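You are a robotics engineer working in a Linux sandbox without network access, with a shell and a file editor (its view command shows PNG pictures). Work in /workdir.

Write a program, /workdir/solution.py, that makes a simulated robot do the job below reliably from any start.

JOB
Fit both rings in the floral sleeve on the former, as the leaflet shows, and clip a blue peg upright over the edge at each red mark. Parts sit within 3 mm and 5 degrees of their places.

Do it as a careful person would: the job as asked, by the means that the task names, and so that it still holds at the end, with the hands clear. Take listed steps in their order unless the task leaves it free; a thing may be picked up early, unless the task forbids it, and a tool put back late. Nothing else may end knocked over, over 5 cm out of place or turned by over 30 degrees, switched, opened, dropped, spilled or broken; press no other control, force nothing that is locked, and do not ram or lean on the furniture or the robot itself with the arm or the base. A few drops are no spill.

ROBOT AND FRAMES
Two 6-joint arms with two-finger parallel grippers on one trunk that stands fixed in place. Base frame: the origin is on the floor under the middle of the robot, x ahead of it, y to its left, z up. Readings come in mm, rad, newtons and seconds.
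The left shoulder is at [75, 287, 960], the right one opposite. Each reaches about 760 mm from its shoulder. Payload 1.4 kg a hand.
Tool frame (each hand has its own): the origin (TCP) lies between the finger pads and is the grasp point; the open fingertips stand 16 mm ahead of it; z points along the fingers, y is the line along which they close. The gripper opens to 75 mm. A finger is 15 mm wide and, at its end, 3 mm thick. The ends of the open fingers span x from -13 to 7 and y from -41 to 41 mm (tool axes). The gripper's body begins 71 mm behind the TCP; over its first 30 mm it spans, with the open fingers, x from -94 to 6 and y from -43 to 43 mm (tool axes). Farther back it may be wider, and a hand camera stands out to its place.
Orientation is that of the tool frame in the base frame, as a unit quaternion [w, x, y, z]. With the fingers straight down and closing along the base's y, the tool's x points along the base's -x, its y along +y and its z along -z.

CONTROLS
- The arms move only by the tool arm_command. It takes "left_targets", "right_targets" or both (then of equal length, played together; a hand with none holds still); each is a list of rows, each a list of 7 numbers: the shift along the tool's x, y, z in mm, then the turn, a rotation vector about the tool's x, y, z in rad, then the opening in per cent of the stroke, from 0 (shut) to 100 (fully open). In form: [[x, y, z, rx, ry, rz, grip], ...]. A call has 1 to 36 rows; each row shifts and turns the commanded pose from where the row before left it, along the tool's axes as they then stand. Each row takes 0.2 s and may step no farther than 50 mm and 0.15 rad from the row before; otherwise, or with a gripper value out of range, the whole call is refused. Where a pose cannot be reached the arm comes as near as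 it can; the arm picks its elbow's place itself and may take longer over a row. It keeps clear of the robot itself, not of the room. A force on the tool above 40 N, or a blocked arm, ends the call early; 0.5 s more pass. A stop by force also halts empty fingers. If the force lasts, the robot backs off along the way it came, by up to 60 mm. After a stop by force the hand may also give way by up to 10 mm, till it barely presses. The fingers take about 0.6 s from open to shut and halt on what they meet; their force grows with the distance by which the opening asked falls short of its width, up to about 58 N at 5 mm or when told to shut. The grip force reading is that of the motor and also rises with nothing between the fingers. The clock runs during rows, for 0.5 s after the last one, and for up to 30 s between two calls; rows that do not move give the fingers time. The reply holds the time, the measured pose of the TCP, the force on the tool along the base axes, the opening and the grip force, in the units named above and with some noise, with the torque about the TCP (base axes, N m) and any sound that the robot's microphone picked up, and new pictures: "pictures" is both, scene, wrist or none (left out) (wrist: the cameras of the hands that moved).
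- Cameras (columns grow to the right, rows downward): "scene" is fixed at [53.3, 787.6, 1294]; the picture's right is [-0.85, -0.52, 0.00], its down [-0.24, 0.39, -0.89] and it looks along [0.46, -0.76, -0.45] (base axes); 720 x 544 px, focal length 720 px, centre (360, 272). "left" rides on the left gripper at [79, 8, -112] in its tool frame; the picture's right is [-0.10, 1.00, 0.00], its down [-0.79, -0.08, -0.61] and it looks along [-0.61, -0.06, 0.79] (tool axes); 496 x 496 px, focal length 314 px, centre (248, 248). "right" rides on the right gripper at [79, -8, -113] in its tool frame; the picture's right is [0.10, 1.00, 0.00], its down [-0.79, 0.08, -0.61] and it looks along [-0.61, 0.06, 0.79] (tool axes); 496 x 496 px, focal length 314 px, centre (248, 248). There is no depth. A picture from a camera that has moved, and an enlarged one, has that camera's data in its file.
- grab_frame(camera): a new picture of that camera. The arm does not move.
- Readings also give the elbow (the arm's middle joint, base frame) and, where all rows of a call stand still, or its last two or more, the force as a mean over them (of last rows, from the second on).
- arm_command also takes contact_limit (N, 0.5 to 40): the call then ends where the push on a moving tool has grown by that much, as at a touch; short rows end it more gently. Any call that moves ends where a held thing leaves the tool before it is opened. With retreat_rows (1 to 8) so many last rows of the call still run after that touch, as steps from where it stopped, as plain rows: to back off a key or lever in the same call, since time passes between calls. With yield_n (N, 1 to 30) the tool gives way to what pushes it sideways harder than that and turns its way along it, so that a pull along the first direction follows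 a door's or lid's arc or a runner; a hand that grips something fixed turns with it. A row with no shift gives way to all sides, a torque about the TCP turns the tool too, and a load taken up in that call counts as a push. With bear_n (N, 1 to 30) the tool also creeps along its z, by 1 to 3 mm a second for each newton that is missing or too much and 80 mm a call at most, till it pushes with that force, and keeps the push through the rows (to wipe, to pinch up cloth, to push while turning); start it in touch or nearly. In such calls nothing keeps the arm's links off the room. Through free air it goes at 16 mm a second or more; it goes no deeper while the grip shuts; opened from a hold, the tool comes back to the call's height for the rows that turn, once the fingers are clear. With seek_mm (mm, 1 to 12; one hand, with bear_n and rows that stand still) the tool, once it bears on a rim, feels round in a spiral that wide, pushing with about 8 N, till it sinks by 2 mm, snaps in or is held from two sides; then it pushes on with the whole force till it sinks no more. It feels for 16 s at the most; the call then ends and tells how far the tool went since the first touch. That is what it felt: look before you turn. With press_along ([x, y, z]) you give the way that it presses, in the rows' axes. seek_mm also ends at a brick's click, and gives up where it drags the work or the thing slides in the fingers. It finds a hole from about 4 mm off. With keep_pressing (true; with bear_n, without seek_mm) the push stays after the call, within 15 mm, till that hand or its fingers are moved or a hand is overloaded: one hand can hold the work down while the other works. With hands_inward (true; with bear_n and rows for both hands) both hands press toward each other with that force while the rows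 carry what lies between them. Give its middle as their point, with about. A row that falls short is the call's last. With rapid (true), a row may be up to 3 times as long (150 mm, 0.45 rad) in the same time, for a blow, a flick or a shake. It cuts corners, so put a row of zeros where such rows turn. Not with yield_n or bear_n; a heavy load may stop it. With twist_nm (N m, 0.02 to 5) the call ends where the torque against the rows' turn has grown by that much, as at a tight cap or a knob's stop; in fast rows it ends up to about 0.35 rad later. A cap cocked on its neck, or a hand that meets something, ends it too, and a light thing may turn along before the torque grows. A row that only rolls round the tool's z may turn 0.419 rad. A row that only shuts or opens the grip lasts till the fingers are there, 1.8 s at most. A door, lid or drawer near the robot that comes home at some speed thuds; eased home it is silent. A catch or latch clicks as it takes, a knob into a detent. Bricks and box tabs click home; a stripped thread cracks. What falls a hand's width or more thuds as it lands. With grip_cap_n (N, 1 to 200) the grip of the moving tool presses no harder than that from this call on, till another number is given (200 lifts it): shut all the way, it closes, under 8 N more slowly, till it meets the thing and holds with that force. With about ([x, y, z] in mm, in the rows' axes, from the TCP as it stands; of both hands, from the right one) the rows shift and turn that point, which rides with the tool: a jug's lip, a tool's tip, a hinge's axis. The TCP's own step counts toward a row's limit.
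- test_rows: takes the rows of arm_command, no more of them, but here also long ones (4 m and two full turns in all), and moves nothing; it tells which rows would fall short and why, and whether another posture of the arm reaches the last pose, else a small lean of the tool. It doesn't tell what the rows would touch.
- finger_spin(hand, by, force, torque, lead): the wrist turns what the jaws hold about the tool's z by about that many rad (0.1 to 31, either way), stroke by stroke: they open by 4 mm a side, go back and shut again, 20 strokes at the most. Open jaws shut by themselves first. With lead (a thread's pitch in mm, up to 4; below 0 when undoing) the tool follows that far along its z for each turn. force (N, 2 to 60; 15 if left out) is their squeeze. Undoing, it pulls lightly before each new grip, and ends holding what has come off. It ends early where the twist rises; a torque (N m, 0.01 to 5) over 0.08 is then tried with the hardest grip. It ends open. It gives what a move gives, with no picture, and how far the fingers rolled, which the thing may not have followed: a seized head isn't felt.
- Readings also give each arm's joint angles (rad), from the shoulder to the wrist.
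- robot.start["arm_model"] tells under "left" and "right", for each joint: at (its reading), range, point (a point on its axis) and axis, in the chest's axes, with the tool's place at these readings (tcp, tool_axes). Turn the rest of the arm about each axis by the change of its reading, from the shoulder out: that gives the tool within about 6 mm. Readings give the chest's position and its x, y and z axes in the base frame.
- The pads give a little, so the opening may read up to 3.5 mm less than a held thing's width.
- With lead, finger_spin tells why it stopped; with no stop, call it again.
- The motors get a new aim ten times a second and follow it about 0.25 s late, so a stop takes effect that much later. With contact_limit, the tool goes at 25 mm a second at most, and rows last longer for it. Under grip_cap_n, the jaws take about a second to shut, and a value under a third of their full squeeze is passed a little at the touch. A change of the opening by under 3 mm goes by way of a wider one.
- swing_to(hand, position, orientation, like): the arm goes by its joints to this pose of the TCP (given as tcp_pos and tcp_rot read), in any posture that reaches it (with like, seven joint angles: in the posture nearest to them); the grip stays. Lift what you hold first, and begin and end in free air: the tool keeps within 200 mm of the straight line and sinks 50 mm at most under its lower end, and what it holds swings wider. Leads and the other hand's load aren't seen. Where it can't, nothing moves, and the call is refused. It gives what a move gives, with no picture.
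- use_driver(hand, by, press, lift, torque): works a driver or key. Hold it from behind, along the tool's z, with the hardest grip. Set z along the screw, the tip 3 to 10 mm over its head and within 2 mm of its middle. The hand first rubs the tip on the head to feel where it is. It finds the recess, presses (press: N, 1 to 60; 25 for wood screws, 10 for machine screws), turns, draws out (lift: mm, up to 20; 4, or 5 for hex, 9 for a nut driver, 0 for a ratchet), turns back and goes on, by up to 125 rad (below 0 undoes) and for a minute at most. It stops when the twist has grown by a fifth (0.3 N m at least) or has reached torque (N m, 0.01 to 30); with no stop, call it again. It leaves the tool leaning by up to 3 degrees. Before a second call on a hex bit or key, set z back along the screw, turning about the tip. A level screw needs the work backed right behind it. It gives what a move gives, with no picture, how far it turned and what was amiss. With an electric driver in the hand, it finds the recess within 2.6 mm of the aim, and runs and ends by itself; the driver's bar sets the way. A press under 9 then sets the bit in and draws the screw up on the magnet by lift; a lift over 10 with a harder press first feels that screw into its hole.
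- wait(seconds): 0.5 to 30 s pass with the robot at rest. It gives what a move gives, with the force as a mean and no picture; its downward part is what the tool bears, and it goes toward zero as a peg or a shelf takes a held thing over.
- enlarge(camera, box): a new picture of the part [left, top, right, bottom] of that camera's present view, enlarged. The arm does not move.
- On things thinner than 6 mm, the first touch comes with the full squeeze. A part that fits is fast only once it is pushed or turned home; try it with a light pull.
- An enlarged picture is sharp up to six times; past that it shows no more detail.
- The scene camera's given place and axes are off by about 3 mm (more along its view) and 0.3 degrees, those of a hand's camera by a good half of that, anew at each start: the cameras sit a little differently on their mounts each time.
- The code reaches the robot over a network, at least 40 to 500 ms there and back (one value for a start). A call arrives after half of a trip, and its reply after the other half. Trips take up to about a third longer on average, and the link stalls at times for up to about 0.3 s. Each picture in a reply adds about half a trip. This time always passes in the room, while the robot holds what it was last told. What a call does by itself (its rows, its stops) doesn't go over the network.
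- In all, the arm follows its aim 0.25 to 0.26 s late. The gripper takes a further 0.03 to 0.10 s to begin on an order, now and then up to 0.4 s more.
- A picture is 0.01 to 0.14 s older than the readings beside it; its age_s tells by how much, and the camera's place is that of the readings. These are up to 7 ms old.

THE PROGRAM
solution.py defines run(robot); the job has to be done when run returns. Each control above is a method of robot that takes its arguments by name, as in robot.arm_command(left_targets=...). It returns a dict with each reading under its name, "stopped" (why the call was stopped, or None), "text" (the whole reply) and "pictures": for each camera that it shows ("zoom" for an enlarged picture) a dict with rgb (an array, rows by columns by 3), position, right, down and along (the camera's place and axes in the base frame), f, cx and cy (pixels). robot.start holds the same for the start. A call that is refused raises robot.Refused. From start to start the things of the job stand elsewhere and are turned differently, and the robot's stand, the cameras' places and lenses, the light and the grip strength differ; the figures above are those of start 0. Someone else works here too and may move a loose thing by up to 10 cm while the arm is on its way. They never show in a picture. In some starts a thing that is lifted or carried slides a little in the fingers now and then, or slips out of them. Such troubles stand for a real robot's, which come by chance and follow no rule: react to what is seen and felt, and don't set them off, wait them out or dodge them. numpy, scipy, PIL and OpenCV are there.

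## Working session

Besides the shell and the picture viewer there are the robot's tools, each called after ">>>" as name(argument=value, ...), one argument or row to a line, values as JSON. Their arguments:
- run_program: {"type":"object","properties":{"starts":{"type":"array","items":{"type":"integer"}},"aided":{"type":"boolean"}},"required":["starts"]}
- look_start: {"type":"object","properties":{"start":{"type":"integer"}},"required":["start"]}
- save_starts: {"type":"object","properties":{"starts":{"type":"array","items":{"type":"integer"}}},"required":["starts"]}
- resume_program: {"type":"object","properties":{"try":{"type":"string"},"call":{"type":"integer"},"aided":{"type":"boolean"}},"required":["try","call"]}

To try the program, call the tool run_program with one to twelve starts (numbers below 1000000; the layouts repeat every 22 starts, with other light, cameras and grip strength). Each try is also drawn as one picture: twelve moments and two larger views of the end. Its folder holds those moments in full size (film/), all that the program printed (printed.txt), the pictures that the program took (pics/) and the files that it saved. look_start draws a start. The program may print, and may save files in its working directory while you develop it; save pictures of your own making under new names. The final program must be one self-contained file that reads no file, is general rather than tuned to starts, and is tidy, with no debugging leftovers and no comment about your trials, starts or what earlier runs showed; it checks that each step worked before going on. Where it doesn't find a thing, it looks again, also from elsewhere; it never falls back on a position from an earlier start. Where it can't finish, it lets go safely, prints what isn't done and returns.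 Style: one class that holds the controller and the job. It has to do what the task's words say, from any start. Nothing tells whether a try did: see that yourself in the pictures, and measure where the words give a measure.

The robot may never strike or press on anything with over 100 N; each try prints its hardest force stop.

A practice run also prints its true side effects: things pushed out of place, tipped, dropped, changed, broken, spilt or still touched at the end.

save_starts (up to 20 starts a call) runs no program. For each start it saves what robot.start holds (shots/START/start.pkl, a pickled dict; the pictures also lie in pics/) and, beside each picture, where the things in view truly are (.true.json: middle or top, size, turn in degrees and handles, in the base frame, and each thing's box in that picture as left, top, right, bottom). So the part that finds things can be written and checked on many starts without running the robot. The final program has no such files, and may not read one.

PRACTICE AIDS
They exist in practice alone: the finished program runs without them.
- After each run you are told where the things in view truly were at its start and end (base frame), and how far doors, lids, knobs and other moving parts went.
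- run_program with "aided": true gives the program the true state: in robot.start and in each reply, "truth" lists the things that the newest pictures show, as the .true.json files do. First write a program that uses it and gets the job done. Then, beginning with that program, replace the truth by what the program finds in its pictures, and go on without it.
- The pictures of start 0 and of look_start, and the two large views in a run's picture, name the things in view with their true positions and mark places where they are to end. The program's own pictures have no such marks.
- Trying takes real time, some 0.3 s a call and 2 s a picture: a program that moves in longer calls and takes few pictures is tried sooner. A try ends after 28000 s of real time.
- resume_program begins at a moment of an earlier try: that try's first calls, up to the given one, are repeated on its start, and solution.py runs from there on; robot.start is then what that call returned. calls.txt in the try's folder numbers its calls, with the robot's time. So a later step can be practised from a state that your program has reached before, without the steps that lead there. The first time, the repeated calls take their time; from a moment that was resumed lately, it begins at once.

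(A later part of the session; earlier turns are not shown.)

>>> run_program(
  starts=[31,36,38,44,45,47,52,62,57,63],
  aided=true,
)

```text
start 31: the program ran to its end; ended at 721 s after 540 calls; force stops 0; side effects: none; picture: runs/053_start31/film.png
truly, at the start (base frame, mm): plain ring middle [479.0, 235.0, 767.0], turned -90.0 degrees; floral sleeve middle [584.0, 80.0, 807.0], turned -90.0 degrees; spoked ring middle [579.0, -350.0, 773.0], turned -90.0 degrees; blue peg middle [412.0, -246.0, 806.0], turned 0.0 degrees; blue peg middle [412.0, -277.0, 806.0], turned 0.0 degrees; blue peg middle [412.0, -308.0, 806.0], turned 0.0 degrees; blue peg middle [412.0, -339.0, 806.0], turned 0.0 degrees; blue peg middle [412.0, -370.0, 806.0], turned 0.0 degrees; blue peg middle [412.0, -401.0, 806.0], turned 0.0 degrees; blue peg middle [412.0, -432.0, 806.0], turned 0.0 degrees; blue peg middle [412.0, -463.0, 806.0], turned 0.0 degrees; blue peg middle [412.0, -494.0, 806.0], turned 0.0 degrees; blue peg lever middle [404.0, -494.0, 803.0], turned to 9.7 degrees (shut 0.0, open 15.0); blue peg lever middle [404.0, -463.0, 803.0], turned to 9.7 degrees (shut 0.0, open 15.0); blue peg lever middle [404.0, -432.0, 803.0], turned to 9.7 degrees (shut 0.0, open 15.0); blue peg lever middle [404.0, -401.0, 803.0], turned to 9.7 degrees (shut 0.0, open 15.0)
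truly, at the end (base frame, mm): plain ring middle [585.0, -110.0, 775.0], turned -144.0 degrees; floral sleeve middle [585.0, -109.0, 830.0], turned -124.0 degrees; spoked ring middle [585.0, -110.0, 888.0], turned -91.0 degrees; blue peg middle [525.0, -59.0, 905.0], turned 58.0 degrees; blue peg middle [571.0, -33.0, 905.0], turned 109.0 degrees; blue peg middle [625.0, -43.0, 907.0], turned 18.0 degrees; blue peg middle [658.0, -85.0, 906.0], turned 55.0 degrees; blue peg middle [658.0, -137.0, 906.0], turned 52.0 degrees; blue peg middle [623.0, -178.0, 905.0], turned -148.0 degrees; blue peg middle [571.0, -187.0, 904.0], turned 44.0 degrees; blue peg middle [525.0, -161.0, 904.0], turned 103.0 degrees; blue peg middle [506.0, -111.0, 906.0], turned 86.0 degrees; blue peg lever middle [573.0, -41.0, 902.0], turned to 13.4 degrees (shut 0.0, open 15.0); blue peg lever middle [531.0, -64.0, 902.0], turned to 13.5 degrees (shut 0.0, open 15.0); blue peg lever middle [531.0, -156.0, 902.0], turned to 11.9 degrees (shut 0.0, open 15.0); blue peg lever middle [621.0, -50.0, 904.0], turned to 11.8 degrees (shut 0.0, open 15.0)
truly, parts that move: blue peg lever turns from 0 (shut) to 15 (open) degrees: 9.7 at the start, 9.7 to 9.7 on the way, 9.7 at the end; blue peg lever turns from 0 (shut) to 15 (open) degrees: 9.7 at the start, 9.7 to 9.7 on the way, 9.7 at the end; blue peg lever turns from 0 (shut) to 15 (open) degrees: 9.7 at the start, 9.7 to 9.7 on the way, 9.7 at the end; blue peg lever turns from 0 (shut) to 15 (open) degrees: 9.7 at the start, 9.6 to 9.7 on the way, 9.6 at the end; blue peg lever turns from 0 (shut) to 15 (open) degrees: 9.7 at the start, 9.6 to 9.7 on the way, 9.6 at the end; blue peg lever turns from 0 (shut) to 15 (open) degrees: 9.7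 at the start, 9.5 to 9.7 on the way, 9.5 at the end; blue peg lever turns from 0 (shut) to 15 (open) degrees: 9.7 at the start, 9.6 to 9.7 on the way, 9.6 at the end; blue peg lever turns from 0 (shut) to 15 (open) degrees: 9.7 at the start, 9.5 to 9.7 on the way, 9.5 at the end
Not done: the peg at mark 4 sits amiss.

start 36: the program ran to its end; ended at 712 s after 560 calls; force stops 0; side effects: none; picture: runs/053_start36/film.png
truly, at the start (base frame, mm): plain ring middle [579.0, 235.0, 767.0], turned -90.0 degrees; floral sleeve middle [684.0, 80.0, 807.0], turned -90.0 degrees; spoked ring middle [679.0, -350.0, 773.0], turned -90.0 degrees; blue peg middle [512.0, -246.0, 806.0], turned 0.0 degrees; blue peg middle [512.0, -277.0, 806.0], turned 0.0 degrees; blue peg middle [512.0, -308.0, 806.0], turned 0.0 degrees; blue peg middle [512.0, -339.0, 806.0], turned 0.0 degrees; blue peg middle [512.0, -370.0, 806.0], turned 0.0 degrees; blue peg middle [512.0, -401.0, 806.0], turned 0.0 degrees; blue peg middle [512.0, -432.0, 806.0], turned 0.0 degrees; blue peg middle [512.0, -463.0, 806.0], turned 0.0 degrees; blue peg middle [512.0, -494.0, 806.0], turned 0.0 degrees; blue peg lever middle [504.0, -494.0, 803.0], turned to 9.7 degrees (shut 0.0, open 15.0); blue peg lever middle [504.0, -463.0, 803.0], turned to 9.7 degrees (shut 0.0, open 15.0); blue peg lever middle [504.0, -432.0, 803.0], turned to 9.7 degrees (shut 0.0, open 15.0); blue peg lever middle [504.0, -401.0, 803.0], turned to 9.7 degrees (shut 0.0, open 15.0)
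truly, at the end (base frame, mm): floral sleeve middle [685.0, -108.0, 830.0], turned -128.0 degrees; spoked ring middle [685.0, -109.0, 888.0], turned -85.0 degrees; blue peg middle [621.0, -64.0, 907.0], turned 64.0 degrees; blue peg middle [664.0, -33.0, 905.0], turned 52.0 degrees; blue peg middle [717.0, -37.0, 907.0], turned 75.0 degrees; blue peg middle [755.0, -75.0, 906.0], turned 95.0 degrees; blue peg middle [761.0, -129.0, 905.0], turned 9.0 degrees; blue peg middle [732.0, -172.0, 906.0], turned -149.0 degrees; blue peg middle [680.0, -187.0, 906.0], turned 148.0 degrees; blue peg middle [631.0, -166.0, 907.0], turned 116.0 degrees; blue peg middle [607.0, -117.0, 907.0], turned -72.0 degrees; blue peg lever middle [637.0, -160.0, 904.0], turned to 11.5 degrees (shut 0.0, open 15.0); blue peg lever middle [627.0, -69.0, 905.0], turned to 12.0 degrees (shut 0.0, open 15.0); blue peg lever middle [666.0, -41.0, 902.0], turned to 12.7 degrees (shut 0.0, open 15.0); blue peg lever middle [681.0, -179.0, 903.0], turned to 11.0 degrees (shut 0.0, open 15.0); blue peg lever middle [615.0, -116.0, 905.0], turned to 11.9 degrees (shut 0.0, open 15.0)
truly, parts that move: blue peg lever turns from 0 (shut) to 15 (open) degrees: 9.7 at the start, 9.6 to 9.7 on the way, 9.6 at the end; blue peg lever turns from 0 (shut) to 15 (open) degrees: 9.7 at the start, 9.5 to 9.7 on the way, 9.5 at the end; blue peg lever turns from 0 (shut) to 15 (open) degrees: 9.7 at the start, 9.5 to 9.7 on the way, 9.5 at the end; blue peg lever turns from 0 (shut) to 15 (open) degrees: 9.7 at the start, 9.5 to 9.7 on the way, 9.5 at the end; blue peg lever turns from 0 (shut) to 15 (open) degrees: 9.7 at the start, 9.5 to 9.7 on the way, 9.5 at the end; blue peg lever turns from 0 (shut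) to 15 (open) degrees: 9.7 at the start, 9.5 to 9.7 on the way, 9.5 at the end; blue peg lever turns from 0 (shut) to 15 (open) degrees: 9.7 at the start, 9.5 to 9.7 on the way, 9.5 at the end; blue peg lever turns from 0 (shut) to 15 (open) degrees: 9.7 at the start, 9.5 to 9.7 on the way, 9.5 at the end
Done.

start 38: the program ran to its end; ended at 827 s after 547 calls; force stops 0; side effects: none; picture: runs/053_start38/film.png
truly, at the start (base frame, mm): plain ring middle [579.0, 385.0, 767.0], turned -90.0 degrees; floral sleeve middle [779.0, 231.0, 807.0], turned -98.0 degrees; spoked ring middle [679.0, -200.0, 773.0], turned -90.0 degrees; blue peg middle [512.0, -96.0, 806.0], turned 0.0 degrees; blue peg middle [512.0, -127.0, 806.0], turned 0.0 degrees; blue peg middle [512.0, -158.0, 806.0], turned 0.0 degrees; blue peg middle [512.0, -189.0, 806.0], turned 0.0 degrees; blue peg middle [512.0, -220.0, 806.0], turned 0.0 degrees; blue peg middle [512.0, -251.0, 806.0], turned 0.0 degrees; blue peg middle [512.0, -282.0, 806.0], turned 0.0 degrees; blue peg middle [512.0, -313.0, 806.0], turned 0.0 degrees; blue peg middle [512.0, -344.0, 806.0], turned 0.0 degrees; blue peg lever middle [504.0, -96.0, 803.0], turned to 9.7 degrees (shut 0.0, open 15.0); blue peg lever middle [504.0, -344.0, 803.0], turned to 9.7 degrees (shut 0.0, open 15.0); blue peg lever middle [504.0, -313.0, 803.0], turned to 9.7 degrees (shut 0.0, open 15.0); blue peg lever middle [504.0, -127.0, 803.0], turned to 9.7 degrees (shut 0.0, open 15.0)
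truly, at the end (base frame, mm): floral sleeve middle [685.0, 42.0, 830.0], turned -140.0 degrees; spoked ring middle [685.0, 41.0, 888.0], turned -90.0 degrees; blue peg middle [625.0, -10.0, 904.0], turned -33.0 degrees; blue peg middle [757.0, 13.0, 904.0], turned 39.0 degrees; blue peg middle [671.0, 118.0, 905.0], turned 124.0 degrees; blue peg middle [625.0, 92.0, 906.0], turned 56.0 degrees; blue peg middle [724.0, 108.0, 905.0], turned 52.0 degrees; blue peg middle [758.0, 68.0, 905.0], turned 4.0 degrees; blue peg middle [723.0, -26.0, 904.0], turned 26.0 degrees; blue peg middle [671.0, -36.0, 905.0], turned 6.0 degrees; blue peg middle [606.0, 40.0, 904.0], turned 84.0 degrees; blue peg lever middle [631.0, 87.0, 904.0], turned to 12.6 degrees (shut 0.0, open 15.0); blue peg lever middle [673.0, 110.0, 902.0], turned to 13.1 degrees (shut 0.0, open 15.0); blue peg lever middle [614.0, 40.0, 902.0], turned to 12.9 degrees (shut 0.0, open 15.0); blue peg lever middle [720.0, 102.0, 903.0], turned to 11.8 degrees (shut 0.0, open 15.0); blue peg lever middle [631.0, -5.0, 901.0], turned to 11.9 degrees (shut 0.0, open 15.0)
truly, parts that move: blue peg lever turns from 0 (shut) to 15 (open) degrees: 9.7 at the start, 9.5 to 9.7 on the way, 9.5 at the end; blue peg lever turns from 0 (shut) to 15 (open) degrees: 9.7 at the start, 9.6 to 9.7 on the way, 9.6 at the end; blue peg lever turns from 0 (shut) to 15 (open) degrees: 9.7 at the start, 9.5 to 9.7 on the way, 9.5 at the end; blue peg lever turns from 0 (shut) to 15 (open) degrees: 9.7 at the start, 9.6 to 9.7 on the way, 9.6 at the end; blue peg lever turns from 0 (shut) to 15 (open) degrees: 9.7 at the start, 9.5 to 9.7 on the way, 9.5 at the end; blue peg lever turns from 0 (shut) to 15 (open) degrees: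 9.7 at the start, 9.5 to 9.7 on the way, 9.5 at the end; blue peg lever turns from 0 (shut) to 15 (open) degrees: 9.7 at the start, 9.6 to 9.7 on the way, 9.6 at the end; blue peg lever turns from 0 (shut) to 15 (open) degrees: 9.7 at the start, 9.6 to 9.7 on the way, 9.6 at the end
Not done: the peg at mark 2 sits amiss.

start 44: the program ran to its end; ended at 844 s after 537 calls; force stops 0; side effects: none; picture: runs/053_start44/film.png
truly, at the start (base frame, mm): plain ring middle [529.0, 385.0, 767.0], turned -90.0 degrees; floral sleeve middle [634.0, 230.0, 807.0], turned -90.0 degrees; spoked ring middle [629.0, -200.0, 773.0], turned -90.0 degrees; blue peg middle [462.0, -96.0, 806.0], turned 0.0 degrees; blue peg middle [462.0, -127.0, 806.0], turned 0.0 degrees; blue peg middle [462.0, -158.0, 806.0], turned 0.0 degrees; blue peg middle [462.0, -189.0, 806.0], turned 0.0 degrees; blue peg middle [462.0, -220.0, 806.0], turned 0.0 degrees; blue peg middle [462.0, -251.0, 806.0], turned 0.0 degrees; blue peg middle [462.0, -282.0, 806.0], turned 0.0 degrees; blue peg middle [462.0, -313.0, 806.0], turned 0.0 degrees; blue peg middle [462.0, -344.0, 806.0], turned 0.0 degrees; blue peg lever middle [454.0, -344.0, 803.0], turned to 9.7 degrees (shut 0.0, open 15.0); blue peg lever middle [454.0, -313.0, 803.0], turned to 9.7 degrees (shut 0.0, open 15.0); blue peg lever middle [454.0, -282.0, 803.0], turned to 9.7 degrees (shut 0.0, open 15.0); blue peg lever middle [454.0, -251.0, 803.0], turned to 9.7 degrees (shut 0.0, open 15.0)
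truly, at the end (base frame, mm): floral sleeve middle [634.0, 42.0, 830.0], turned -130.0 degrees; spoked ring middle [634.0, 41.0, 888.0], turned -91.0 degrees; blue peg middle [573.0, -9.0, 905.0], turned 107.0 degrees; blue peg middle [706.0, 13.0, 905.0], turned 45.0 degrees; blue peg middle [621.0, 118.0, 905.0], turned 112.0 degrees; blue peg middle [574.0, 92.0, 905.0], turned 50.0 degrees; blue peg middle [674.0, 107.0, 907.0], turned 1.0 degrees; blue peg middle [707.0, 66.0, 906.0], turned -16.0 degrees; blue peg middle [672.0, -27.0, 906.0], turned -146.0 degrees; blue peg middle [619.0, -36.0, 907.0], turned 156.0 degrees; blue peg middle [555.0, 42.0, 906.0], turned 79.0 degrees; blue peg lever middle [580.0, 87.0, 902.0], turned to 13.1 degrees (shut 0.0, open 15.0); blue peg lever middle [623.0, 110.0, 902.0], turned to 12.9 degrees (shut 0.0, open 15.0); blue peg lever middle [563.0, 42.0, 904.0], turned to 12.1 degrees (shut 0.0, open 15.0); blue peg lever middle [620.0, -28.0, 905.0], turned to 9.6 degrees (shut 0.0, open 15.0); blue peg lever middle [579.0, -4.0, 903.0], turned to 11.3 degrees (shut 0.0, open 15.0)
truly, parts that move: blue peg lever turns from 0 (shut) to 15 (open) degrees: 9.7 at the start, 9.5 to 9.7 on the way, 9.5 at the end; blue peg lever turns from 0 (shut) to 15 (open) degrees: 9.7 at the start, 9.5 to 9.7 on the way, 9.5 at the end; blue peg lever turns from 0 (shut) to 15 (open) degrees: 9.7 at the start, 9.5 to 9.7 on the way, 9.5 at the end; blue peg lever turns from 0 (shut) to 15 (open) degrees: 9.7 at the start, 9.5 to 9.7 on the way, 9.5 at the end; blue peg lever turns from 0 (shut) to 15 (open) degrees: 9.7 at the start, 9.6 to 9.7 on the way, 9.6 at the end; blue peg lever turns from 0 (shut) to 15 (open) degrees: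 9.7 at the start, 9.5 to 9.7 on the way, 9.5 at the end; blue peg lever turns from 0 (shut) to 15 (open) degrees: 9.7 at the start, 9.5 to 9.7 on the way, 9.5 at the end; blue peg lever turns from 0 (shut) to 15 (open) degrees: 9.7 at the start, 9.5 to 9.7 on the way, 9.5 at the end
Done.

start 45: the program ran to its end; ended at 786 s after 645 calls; force stops 0; side effects: none; picture: runs/053_start45/film.png
truly, at the start (base frame, mm): plain ring middle [579.0, 285.0, 767.0], turned -90.0 degrees; floral sleeve middle [684.0, 130.0, 807.0], turned -90.0 degrees; spoked ring middle [679.0, -300.0, 773.0], turned -90.0 degrees; blue peg middle [512.0, -196.0, 806.0], turned 0.0 degrees; blue peg middle [512.0, -227.0, 806.0], turned 0.0 degrees; blue peg middle [512.0, -258.0, 806.0], turned 0.0 degrees; blue peg middle [512.0, -289.0, 806.0], turned 0.0 degrees; blue peg middle [512.0, -320.0, 806.0], turned 0.0 degrees; blue peg middle [512.0, -351.0, 806.0], turned 0.0 degrees; blue peg middle [512.0, -382.0, 806.0], turned 0.0 degrees; blue peg middle [512.0, -413.0, 806.0], turned 0.0 degrees; blue peg middle [512.0, -444.0, 806.0], turned 0.0 degrees; blue peg lever middle [504.0, -444.0, 803.0], turned to 9.7 degrees (shut 0.0, open 15.0); blue peg lever middle [504.0, -413.0, 803.0], turned to 9.7 degrees (shut 0.0, open 15.0); blue peg lever middle [504.0, -382.0, 803.0], turned to 9.7 degrees (shut 0.0, open 15.0); blue peg lever middle [504.0, -351.0, 803.0], turned to 9.7 degrees (shut 0.0, open 15.0)
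truly, at the end (base frame, mm): floral sleeve middle [684.0, -59.0, 830.0], turned -119.0 degrees; spoked ring middle [685.0, -59.0, 888.0], turned -86.0 degrees; blue peg middle [620.0, -13.0, 903.0], turned 60.0 degrees; blue peg middle [665.0, 17.0, 905.0], turned 129.0 degrees; blue peg middle [718.0, 11.0, 906.0], turned 94.0 degrees; blue peg middle [755.0, -26.0, 905.0], turned -9.0 degrees; blue peg middle [759.0, -81.0, 907.0], turned 48.0 degrees; blue peg middle [727.0, -124.0, 906.0], turned 25.0 degrees; blue peg middle [676.0, -137.0, 906.0], turned 19.0 degrees; blue peg middle [628.0, -114.0, 907.0], turned -15.0 degrees; blue peg middle [606.0, -66.0, 907.0], turned 90.0 degrees; blue peg lever middle [627.0, -18.0, 901.0], turned to 13.9 degrees (shut 0.0, open 15.0); blue peg lever middle [667.0, 9.0, 902.0], turned to 12.4 degrees (shut 0.0, open 15.0); blue peg lever middle [614.0, -66.0, 905.0], turned to 12.2 degrees (shut 0.0, open 15.0); blue peg lever middle [714.0, 4.0, 903.0], turned to 10.9 degrees (shut 0.0, open 15.0); blue peg lever middle [634.0, -109.0, 904.0], turned to 12.1 degrees (shut 0.0, open 15.0)
truly, parts that move: blue peg lever turns from 0 (shut) to 15 (open) degrees: 9.7 at the start, 9.6 to 9.7 on the way, 9.6 at the end; blue peg lever turns from 0 (shut) to 15 (open) degrees: 9.7 at the start, 9.5 to 9.7 on the way, 9.5 at the end; blue peg lever turns from 0 (shut) to 15 (open) degrees: 9.7 at the start, 9.6 to 9.7 on the way, 9.6 at the end; blue peg lever turns from 0 (shut) to 15 (open) degrees: 9.7 at the start, 9.6 to 9.7 on the way, 9.6 at the end; blue peg lever turns from 0 (shut) to 15 (open) degrees: 9.7 at the start, 9.6 to 9.7 on the way, 9.6 at the end; blue peg lever turns from 0 (shut) to 15 (open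) degrees: 9.7 at the start, 9.6 to 9.7 on the way, 9.6 at the end; blue peg lever turns from 0 (shut) to 15 (open) degrees: 9.7 at the start, 9.6 to 9.7 on the way, 9.6 at the end; blue peg lever turns from 0 (shut) to 15 (open) degrees: 9.7 at the start, 9.6 to 9.7 on the way, 9.6 at the end
Not done: the peg at mark 5 sits amiss.

start 47: the program ran to its end; ended at 675 s after 428 calls; force stops 0; side effects: none; picture: runs/053_start47/film.png
truly, at the start (base frame, mm): plain ring middle [429.0, 235.0, 767.0], turned -90.0 degrees; floral sleeve middle [534.0, 80.0, 807.0], turned -90.0 degrees; spoked ring middle [529.0, -350.0, 773.0], turned -90.0 degrees; blue peg middle [362.0, -246.0, 806.0], turned 0.0 degrees; blue peg middle [362.0, -277.0, 806.0], turned 0.0 degrees; blue peg middle [362.0, -308.0, 806.0], turned 0.0 degrees; blue peg middle [362.0, -339.0, 806.0], turned 0.0 degrees; blue peg middle [362.0, -370.0, 806.0], turned 0.0 degrees; blue peg middle [362.0, -401.0, 806.0], turned 0.0 degrees; blue peg middle [362.0, -432.0, 806.0], turned 0.0 degrees; blue peg middle [362.0, -463.0, 806.0], turned 0.0 degrees; blue peg middle [362.0, -494.0, 806.0], turned 0.0 degrees; blue peg lever middle [354.0, -494.0, 803.0], turned to 9.7 degrees (shut 0.0, open 15.0); blue peg lever middle [354.0, -463.0, 803.0], turned to 9.7 degrees (shut 0.0, open 15.0); blue peg lever middle [354.0, -432.0, 803.0], turned to 9.7 degrees (shut 0.0, open 15.0); blue peg lever middle [354.0, -401.0, 803.0], turned to 9.7 degrees (shut 0.0, open 15.0)
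truly, at the end (base frame, mm): floral sleeve middle [535.0, -109.0, 830.0], turned -9.0 degrees; spoked ring middle [535.0, -109.0, 889.0], turned 29.0 degrees; blue peg middle [607.0, -136.0, 905.0], turned -86.0 degrees; blue peg middle [525.0, -42.0, 905.0], turned 103.0 degrees; blue peg middle [362.0, -308.0, 808.0], turned 0.0 degrees; blue peg middle [362.0, -339.0, 808.0], turned 0.0 degrees; blue peg middle [575.0, -42.0, 907.0], turned -18.0 degrees; blue peg middle [608.0, -84.0, 907.0], turned 35.0 degrees; blue peg middle [573.0, -176.0, 906.0], turned -139.0 degrees; blue peg lever middle [526.0, -47.0, 899.0], turned to 11.0 degrees (shut 0.0, open 15.0); blue peg lever middle [354.0, -339.0, 805.0], turned to 9.0 degrees (shut 0.0, open 15.0); blue peg lever middle [354.0, -308.0, 805.0], turned to 9.0 degrees (shut 0.0, open 15.0); blue peg lever middle [571.0, -49.0, 904.0], turned to 10.7 degrees (shut 0.0, open 15.0); blue peg lever middle [569.0, -169.0, 903.0], turned to 10.1 degrees (shut 0.0, open 15.0); blue peg lever middle [601.0, -87.0, 904.0], turned to 9.4 degrees (shut 0.0, open 15.0); blue peg lever middle [600.0, -133.0, 902.0], turned to 9.8 degrees (shut 0.0, open 15.0)
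truly, parts that move: blue peg lever turns from 0 (shut) to 15 (open) degrees: 9.7 at the start, 9.5 to 9.7 on the way, 9.5 at the end; blue peg lever turns from 0 (shut) to 15 (open) degrees: 9.7 at the start, 9.5 to 9.7 on the way, 9.5 at the end; blue peg lever turns from 0 (shut) to 15 (open) degrees: 9.7 at the start, 9.5 to 9.7 on the way, 9.5 at the end; blue peg lever turns from 0 (shut) to 15 (open) degrees: 9.7 at the start, 9.5 to 9.7 on the way, 9.5 at the end; blue peg lever turns from 0 (shut) to 15 (open) degrees: 9.7 at the start, 9.5 to 9.7 on the way, 9.5 at the end; blue peg lever turns from 0 (shut) to 15 (open) degrees: 9.7 at the start, 9.5 to 9.7 on the way, 9.5 at the end; blue peg lever turns from 0 (shut) to 15 (open) degrees: 9.7 at the start, 9.5 to 9.7 on the way, 9.5 at the end; blue peg lever turns from 0 (shut) to 15 (open) degrees: 9.7 at the start, 9.5 to 9.7 on the way, 9.5 at the end
fit_sleeve: the sleeve has moved
clip_peg: a peg did not stay on the edge
clip_peg: the fingers missed the peg
clip_peg: the fingers missed the peg
clip_peg: the fingers missed the peg
The job is given up.
Not done: the peg at mark 7 sits amiss; the peg at mark 9 sits amiss; mark 1 has no peg; mark 2 has no peg; mark 3 has no peg; mark 4 has no peg.

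start 52: the program ran to its end; ended at 891 s after 627 calls; force stops 0; side effects: none; picture: runs/053_start52/film.png
truly, at the start (base frame, mm): plain ring middle [579.0, 285.0, 767.0], turned -90.0 degrees; floral sleeve middle [678.0, 117.0, 807.0], turned -90.0 degrees; spoked ring middle [679.0, -300.0, 773.0], turned -90.0 degrees; blue peg middle [512.0, -196.0, 806.0], turned 0.0 degrees; blue peg middle [512.0, -227.0, 806.0], turned 0.0 degrees; blue peg middle [512.0, -258.0, 806.0], turned 0.0 degrees; blue peg middle [512.0, -289.0, 806.0], turned 0.0 degrees; blue peg middle [512.0, -320.0, 806.0], turned 0.0 degrees; blue peg middle [512.0, -351.0, 806.0], turned 0.0 degrees; blue peg middle [512.0, -382.0, 806.0], turned 0.0 degrees; blue peg middle [512.0, -413.0, 806.0], turned 0.0 degrees; blue peg middle [512.0, -444.0, 806.0], turned 0.0 degrees; blue peg lever middle [504.0, -444.0, 803.0], turned to 9.7 degrees (shut 0.0, open 15.0); blue peg lever middle [504.0, -413.0, 803.0], turned to 9.7 degrees (shut 0.0, open 15.0); blue peg lever middle [504.0, -382.0, 803.0], turned to 9.7 degrees (shut 0.0, open 15.0); blue peg lever middle [504.0, -196.0, 803.0], turned to 9.7 degrees (shut 0.0, open 15.0)
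truly, at the end (base frame, mm): floral sleeve middle [685.0, -58.0, 830.0], turned -115.0 degrees; spoked ring middle [685.0, -59.0, 888.0], turned -86.0 degrees; blue peg middle [621.0, -14.0, 906.0], turned 63.0 degrees; blue peg middle [666.0, 17.0, 905.0], turned 59.0 degrees; blue peg middle [720.0, 11.0, 909.0], turned 1.0 degrees; blue peg middle [756.0, -28.0, 906.0], turned -52.0 degrees; blue peg middle [759.0, -81.0, 907.0], turned -83.0 degrees; blue peg middle [728.0, -123.0, 905.0], turned -140.0 degrees; blue peg middle [677.0, -136.0, 906.0], turned 173.0 degrees; blue peg middle [630.0, -114.0, 908.0], turned 134.0 degrees; blue peg middle [607.0, -66.0, 905.0], turned 97.0 degrees; blue peg lever middle [635.0, -108.0, 905.0], turned to 10.2 degrees (shut 0.0, open 15.0); blue peg lever middle [627.0, -18.0, 903.0], turned to 12.7 degrees (shut 0.0, open 15.0); blue peg lever middle [668.0, 9.0, 902.0], turned to 12.9 degrees (shut 0.0, open 15.0); blue peg lever middle [678.0, -129.0, 903.0], turned to 10.0 degrees (shut 0.0, open 15.0); blue peg lever middle [615.0, -65.0, 902.0], turned to 12.4 degrees (shut 0.0, open 15.0)
truly, parts that move: blue peg lever turns from 0 (shut) to 15 (open) degrees: 9.7 at the start, 9.6 to 9.7 on the way, 9.6 at the end; blue peg lever turns from 0 (shut) to 15 (open) degrees: 9.7 at the start, 9.5 to 9.7 on the way, 9.5 at the end; blue peg lever turns from 0 (shut) to 15 (open) degrees: 9.7 at the start, 9.5 to 9.7 on the way, 9.5 at the end; blue peg lever turns from 0 (shut) to 15 (open) degrees: 9.7 at the start, 9.5 to 9.7 on the way, 9.5 at the end; blue peg lever turns from 0 (shut) to 15 (open) degrees: 9.7 at the start, 9.5 to 9.7 on the way, 9.5 at the end; blue peg lever turns from 0 (shut) to 15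 (open) degrees: 9.7 at the start, 9.5 to 9.7 on the way, 9.5 at the end; blue peg lever turns from 0 (shut) to 15 (open) degrees: 9.7 at the start, 9.5 to 9.7 on the way, 9.5 at the end; blue peg lever turns from 0 (shut) to 15 (open) degrees: 9.7 at the start, 9.5 to 9.7 on the way, 9.5 at the end
Not done: the peg at mark 6 sits amiss; the peg at mark 2 sits amiss.

start 62: the program ran to its end; ended at 702 s after 558 calls; force stops 0; side effects: none; picture: runs/053_start62/film.png
truly, at the start (base frame, mm): plain ring middle [579.0, 285.0, 767.0], turned -90.0 degrees; floral sleeve middle [754.0, 175.0, 807.0], turned 81.0 degrees; spoked ring middle [679.0, -300.0, 773.0], turned -90.0 degrees; blue peg middle [512.0, -196.0, 806.0], turned 0.0 degrees; blue peg middle [512.0, -258.0, 806.0], turned 0.0 degrees; blue peg middle [512.0, -289.0, 806.0], turned 0.0 degrees; blue peg middle [512.0, -320.0, 806.0], turned 0.0 degrees; blue peg middle [512.0, -382.0, 806.0], turned 0.0 degrees; blue peg middle [512.0, -413.0, 806.0], turned 0.0 degrees; blue peg middle [512.0, -444.0, 806.0], turned 0.0 degrees; blue peg lever middle [504.0, -444.0, 803.0], turned to 9.7 degrees (shut 0.0, open 15.0); blue peg lever middle [504.0, -413.0, 803.0], turned to 9.7 degrees (shut 0.0, open 15.0); blue peg lever middle [504.0, -382.0, 803.0], turned to 9.7 degrees (shut 0.0, open 15.0); blue peg lever middle [504.0, -351.0, 803.0], turned to 9.7 degrees (shut 0.0, open 15.0); blue peg lever middle [504.0, -320.0, 803.0], turned to 9.7 degrees (shut 0.0, open 15.0); blue peg lever middle [504.0, -196.0, 803.0], turned to 9.7 degrees (shut 0.0, open 15.0)
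truly, at the end (base frame, mm): floral sleeve middle [685.0, -58.0, 830.0], turned 45.0 degrees; spoked ring middle [685.0, -59.0, 888.0], turned -86.0 degrees; blue peg middle [621.0, -13.0, 906.0], turned 61.0 degrees; blue peg middle [666.0, 17.0, 905.0], turned 52.0 degrees; blue peg middle [718.0, 12.0, 907.0], turned 11.0 degrees; blue peg middle [756.0, -27.0, 906.0], turned -18.0 degrees; blue peg middle [760.0, -80.0, 905.0], turned -48.0 degrees; blue peg middle [730.0, -122.0, 906.0], turned -146.0 degrees; blue peg middle [678.0, -136.0, 906.0], turned 166.0 degrees; blue peg middle [630.0, -114.0, 905.0], turned 125.0 degrees; blue peg middle [607.0, -66.0, 905.0], turned 90.0 degrees; blue peg lever middle [628.0, -17.0, 904.0], turned to 12.1 degrees (shut 0.0, open 15.0); blue peg lever middle [635.0, -108.0, 903.0], turned to 11.1 degrees (shut 0.0, open 15.0); blue peg lever middle [668.0, 9.0, 902.0], turned to 12.7 degrees (shut 0.0, open 15.0); blue peg lever middle [678.0, -129.0, 904.0], turned to 9.8 degrees (shut 0.0, open 15.0); blue peg lever middle [615.0, -66.0, 903.0], turned to 12.0 degrees (shut 0.0, open 15.0)
truly, parts that move: blue peg lever turns from 0 (shut) to 15 (open) degrees: 9.7 at the start, 9.6 to 9.7 on the way, 9.6 at the end; blue peg lever turns from 0 (shut) to 15 (open) degrees: 9.7 at the start, 9.5 to 9.7 on the way, 9.5 at the end; blue peg lever turns from 0 (shut) to 15 (open) degrees: 9.7 at the start, 9.5 to 9.7 on the way, 9.5 at the end; blue peg lever turns from 0 (shut) to 15 (open) degrees: 9.7 at the start, 9.5 to 9.7 on the way, 9.5 at the end; blue peg lever turns from 0 (shut) to 15 (open) degrees: 9.7 at the start, 9.5 to 9.7 on the way, 9.5 at the end; blue peg lever turns from 0 (shut) to 15 (open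) degrees: 9.7 at the start, 9.5 to 9.7 on the way, 9.5 at the end; blue peg lever turns from 0 (shut) to 15 (open) degrees: 9.7 at the start, 9.5 to 9.7 on the way, 9.5 at the end; blue peg lever turns from 0 (shut) to 15 (open) degrees: 9.7 at the start, 9.5 to 9.7 on the way, 9.5 at the end
Not done: the peg at mark 4 sits amiss.

start 57: the program ran to its end; ended at 791 s after 581 calls; force stops 0; side effects: none; picture: runs/053_start57/film.png
truly, at the start (base frame, mm): plain ring middle [529.0, 285.0, 767.0], turned -90.0 degrees; floral sleeve middle [710.0, 136.0, 807.0], turned 165.0 degrees; spoked ring middle [629.0, -300.0, 773.0], turned -90.0 degrees; blue peg middle [462.0, -196.0, 806.0], turned 0.0 degrees; blue peg middle [462.0, -227.0, 806.0], turned 0.0 degrees; blue peg middle [462.0, -258.0, 806.0], turned 0.0 degrees; blue peg middle [462.0, -351.0, 806.0], turned 0.0 degrees; blue peg middle [462.0, -382.0, 806.0], turned 0.0 degrees; blue peg middle [462.0, -413.0, 806.0], turned 0.0 degrees; blue peg middle [462.0, -444.0, 806.0], turned 0.0 degrees; blue peg lever middle [454.0, -444.0, 803.0], turned to 9.7 degrees (shut 0.0, open 15.0); blue peg lever middle [454.0, -413.0, 803.0], turned to 9.7 degrees (shut 0.0, open 15.0); blue peg lever middle [454.0, -382.0, 803.0], turned to 9.7 degrees (shut 0.0, open 15.0); blue peg lever middle [454.0, -196.0, 803.0], turned to 9.7 degrees (shut 0.0, open 15.0); blue peg lever middle [454.0, -351.0, 803.0], turned to 9.7 degrees (shut 0.0, open 15.0); blue peg lever middle [454.0, -320.0, 803.0], turned to 9.7 degrees (shut 0.0, open 15.0)
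truly, at the end (base frame, mm): floral sleeve middle [635.0, -58.0, 830.0], turned 120.0 degrees; spoked ring middle [635.0, -59.0, 888.0], turned -90.0 degrees; blue peg middle [575.0, -110.0, 906.0], turned 121.0 degrees; blue peg middle [707.0, -86.0, 906.0], turned -49.0 degrees; blue peg middle [621.0, 18.0, 906.0], turned 52.0 degrees; blue peg middle [574.0, -9.0, 904.0], turned 55.0 degrees; blue peg middle [674.0, 8.0, 906.0], turned 0.0 degrees; blue peg middle [707.0, -32.0, 906.0], turned -46.0 degrees; blue peg middle [673.0, -127.0, 907.0], turned -148.0 degrees; blue peg middle [621.0, -136.0, 905.0], turned 156.0 degrees; blue peg middle [556.0, -58.0, 905.0], turned 80.0 degrees; blue peg lever middle [580.0, -14.0, 902.0], turned to 13.5 degrees (shut 0.0, open 15.0); blue peg lever middle [623.0, 10.0, 904.0], turned to 12.3 degrees (shut 0.0, open 15.0); blue peg lever middle [564.0, -58.0, 903.0], turned to 12.5 degrees (shut 0.0, open 15.0); blue peg lever middle [581.0, -105.0, 903.0], turned to 11.1 degrees (shut 0.0, open 15.0); blue peg lever middle [622.0, -128.0, 903.0], turned to 10.2 degrees (shut 0.0, open 15.0)
truly, parts that move: blue peg lever turns from 0 (shut) to 15 (open) degrees: 9.7 at the start, 9.5 to 9.7 on the way, 9.5 at the end; blue peg lever turns from 0 (shut) to 15 (open) degrees: 9.7 at the start, 9.5 to 9.7 on the way, 9.5 at the end; blue peg lever turns from 0 (shut) to 15 (open) degrees: 9.7 at the start, 9.5 to 9.7 on the way, 9.5 at the end; blue peg lever turns from 0 (shut) to 15 (open) degrees: 9.7 at the start, 9.5 to 9.7 on the way, 9.5 at the end; blue peg lever turns from 0 (shut) to 15 (open) degrees: 9.7 at the start, 9.5 to 9.7 on the way, 9.5 at the end; blue peg lever turns from 0 (shut) to 15 (open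) degrees: 9.7 at the start, 9.5 to 9.7 on the way, 9.5 at the end; blue peg lever turns from 0 (shut) to 15 (open) degrees: 9.7 at the start, 9.5 to 9.7 on the way, 9.5 at the end; blue peg lever turns from 0 (shut) to 15 (open) degrees: 9.7 at the start, 9.5 to 9.7 on the way, 9.5 at the end
Not done: the peg at mark 9 sits amiss; the peg at mark 2 sits amiss.

start 63: the program ran to its end; ended at 812 s after 544 calls; force stops 0; side effects: none; picture: runs/053_start63/film.png
truly, at the start (base frame, mm): plain ring middle [529.0, 285.0, 767.0], turned -90.0 degrees; floral sleeve middle [634.0, 130.0, 807.0], turned -90.0 degrees; spoked ring middle [629.0, -300.0, 773.0], turned -90.0 degrees; blue peg middle [462.0, -196.0, 806.0], turned 0.0 degrees; blue peg middle [462.0, -227.0, 806.0], turned 0.0 degrees; blue peg middle [462.0, -258.0, 806.0], turned 0.0 degrees; blue peg middle [462.0, -289.0, 806.0], turned 0.0 degrees; blue peg middle [462.0, -320.0, 806.0], turned 0.0 degrees; blue peg middle [462.0, -351.0, 806.0], turned 0.0 degrees; blue peg middle [462.0, -382.0, 806.0], turned 0.0 degrees; blue peg middle [462.0, -413.0, 806.0], turned 0.0 degrees; blue peg middle [462.0, -444.0, 806.0], turned 0.0 degrees; blue peg lever middle [454.0, -444.0, 803.0], turned to 9.7 degrees (shut 0.0, open 15.0); blue peg lever middle [454.0, -413.0, 803.0], turned to 9.7 degrees (shut 0.0, open 15.0); blue peg lever middle [454.0, -382.0, 803.0], turned to 9.7 degrees (shut 0.0, open 15.0); blue peg lever middle [454.0, -351.0, 803.0], turned to 9.7 degrees (shut 0.0, open 15.0)
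truly, at the end (base frame, mm): floral sleeve middle [635.0, -58.0, 830.0], turned -131.0 degrees; spoked ring middle [635.0, -59.0, 888.0], turned -91.0 degrees; blue peg middle [575.0, -109.0, 905.0], turned 100.0 degrees; blue peg middle [707.0, -87.0, 904.0], turned 40.0 degrees; blue peg middle [621.0, 18.0, 905.0], turned 128.0 degrees; blue peg middle [575.0, -8.0, 904.0], turned 57.0 degrees; blue peg middle [674.0, 8.0, 906.0], turned 5.0 degrees; blue peg middle [708.0, -33.0, 905.0], turned -6.0 degrees; blue peg middle [672.0, -127.0, 906.0], turned -138.0 degrees; blue peg middle [621.0, -136.0, 905.0], turned 8.0 degrees; blue peg middle [556.0, -59.0, 906.0], turned -87.0 degrees; blue peg lever middle [581.0, -13.0, 902.0], turned to 13.6 degrees (shut 0.0, open 15.0); blue peg lever middle [622.0, 10.0, 903.0], turned to 12.9 degrees (shut 0.0, open 15.0); blue peg lever middle [581.0, -104.0, 902.0], turned to 11.5 degrees (shut 0.0, open 15.0); blue peg lever middle [622.0, -128.0, 903.0], turned to 10.0 degrees (shut 0.0, open 15.0); blue peg lever middle [564.0, -59.0, 903.0], turned to 12.3 degrees (shut 0.0, open 15.0)
truly, parts that move: blue peg lever turns from 0 (shut) to 15 (open) degrees: 9.7 at the start, 9.5 to 9.7 on the way, 9.5 at the end; blue peg lever turns from 0 (shut) to 15 (open) degrees: 9.7 at the start, 9.5 to 9.7 on the way, 9.5 at the end; blue peg lever turns from 0 (shut) to 15 (open) degrees: 9.7 at the start, 9.5 to 9.7 on the way, 9.5 at the end; blue peg lever turns from 0 (shut) to 15 (open) degrees: 9.7 at the start, 9.5 to 9.7 on the way, 9.5 at the end; blue peg lever turns from 0 (shut) to 15 (open) degrees: 9.7 at the start, 9.5 to 9.7 on the way, 9.5 at the end; blue peg lever turns from 0 (shut) to 15 (open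) degrees: 9.7 at the start, 9.5 to 9.7 on the way, 9.5 at the end; blue peg lever turns from 0 (shut) to 15 (open) degrees: 9.7 at the start, 9.5 to 9.7 on the way, 9.5 at the end; blue peg lever turns from 0 (shut) to 15 (open) degrees: 9.7 at the start, 9.5 to 9.7 on the way, 9.5 at the end
fit_plain_ring: an arm was stopped: stopped in row 8 (left hand): the held thing left the tool; the commanded pose is now the measured one
Done.
```

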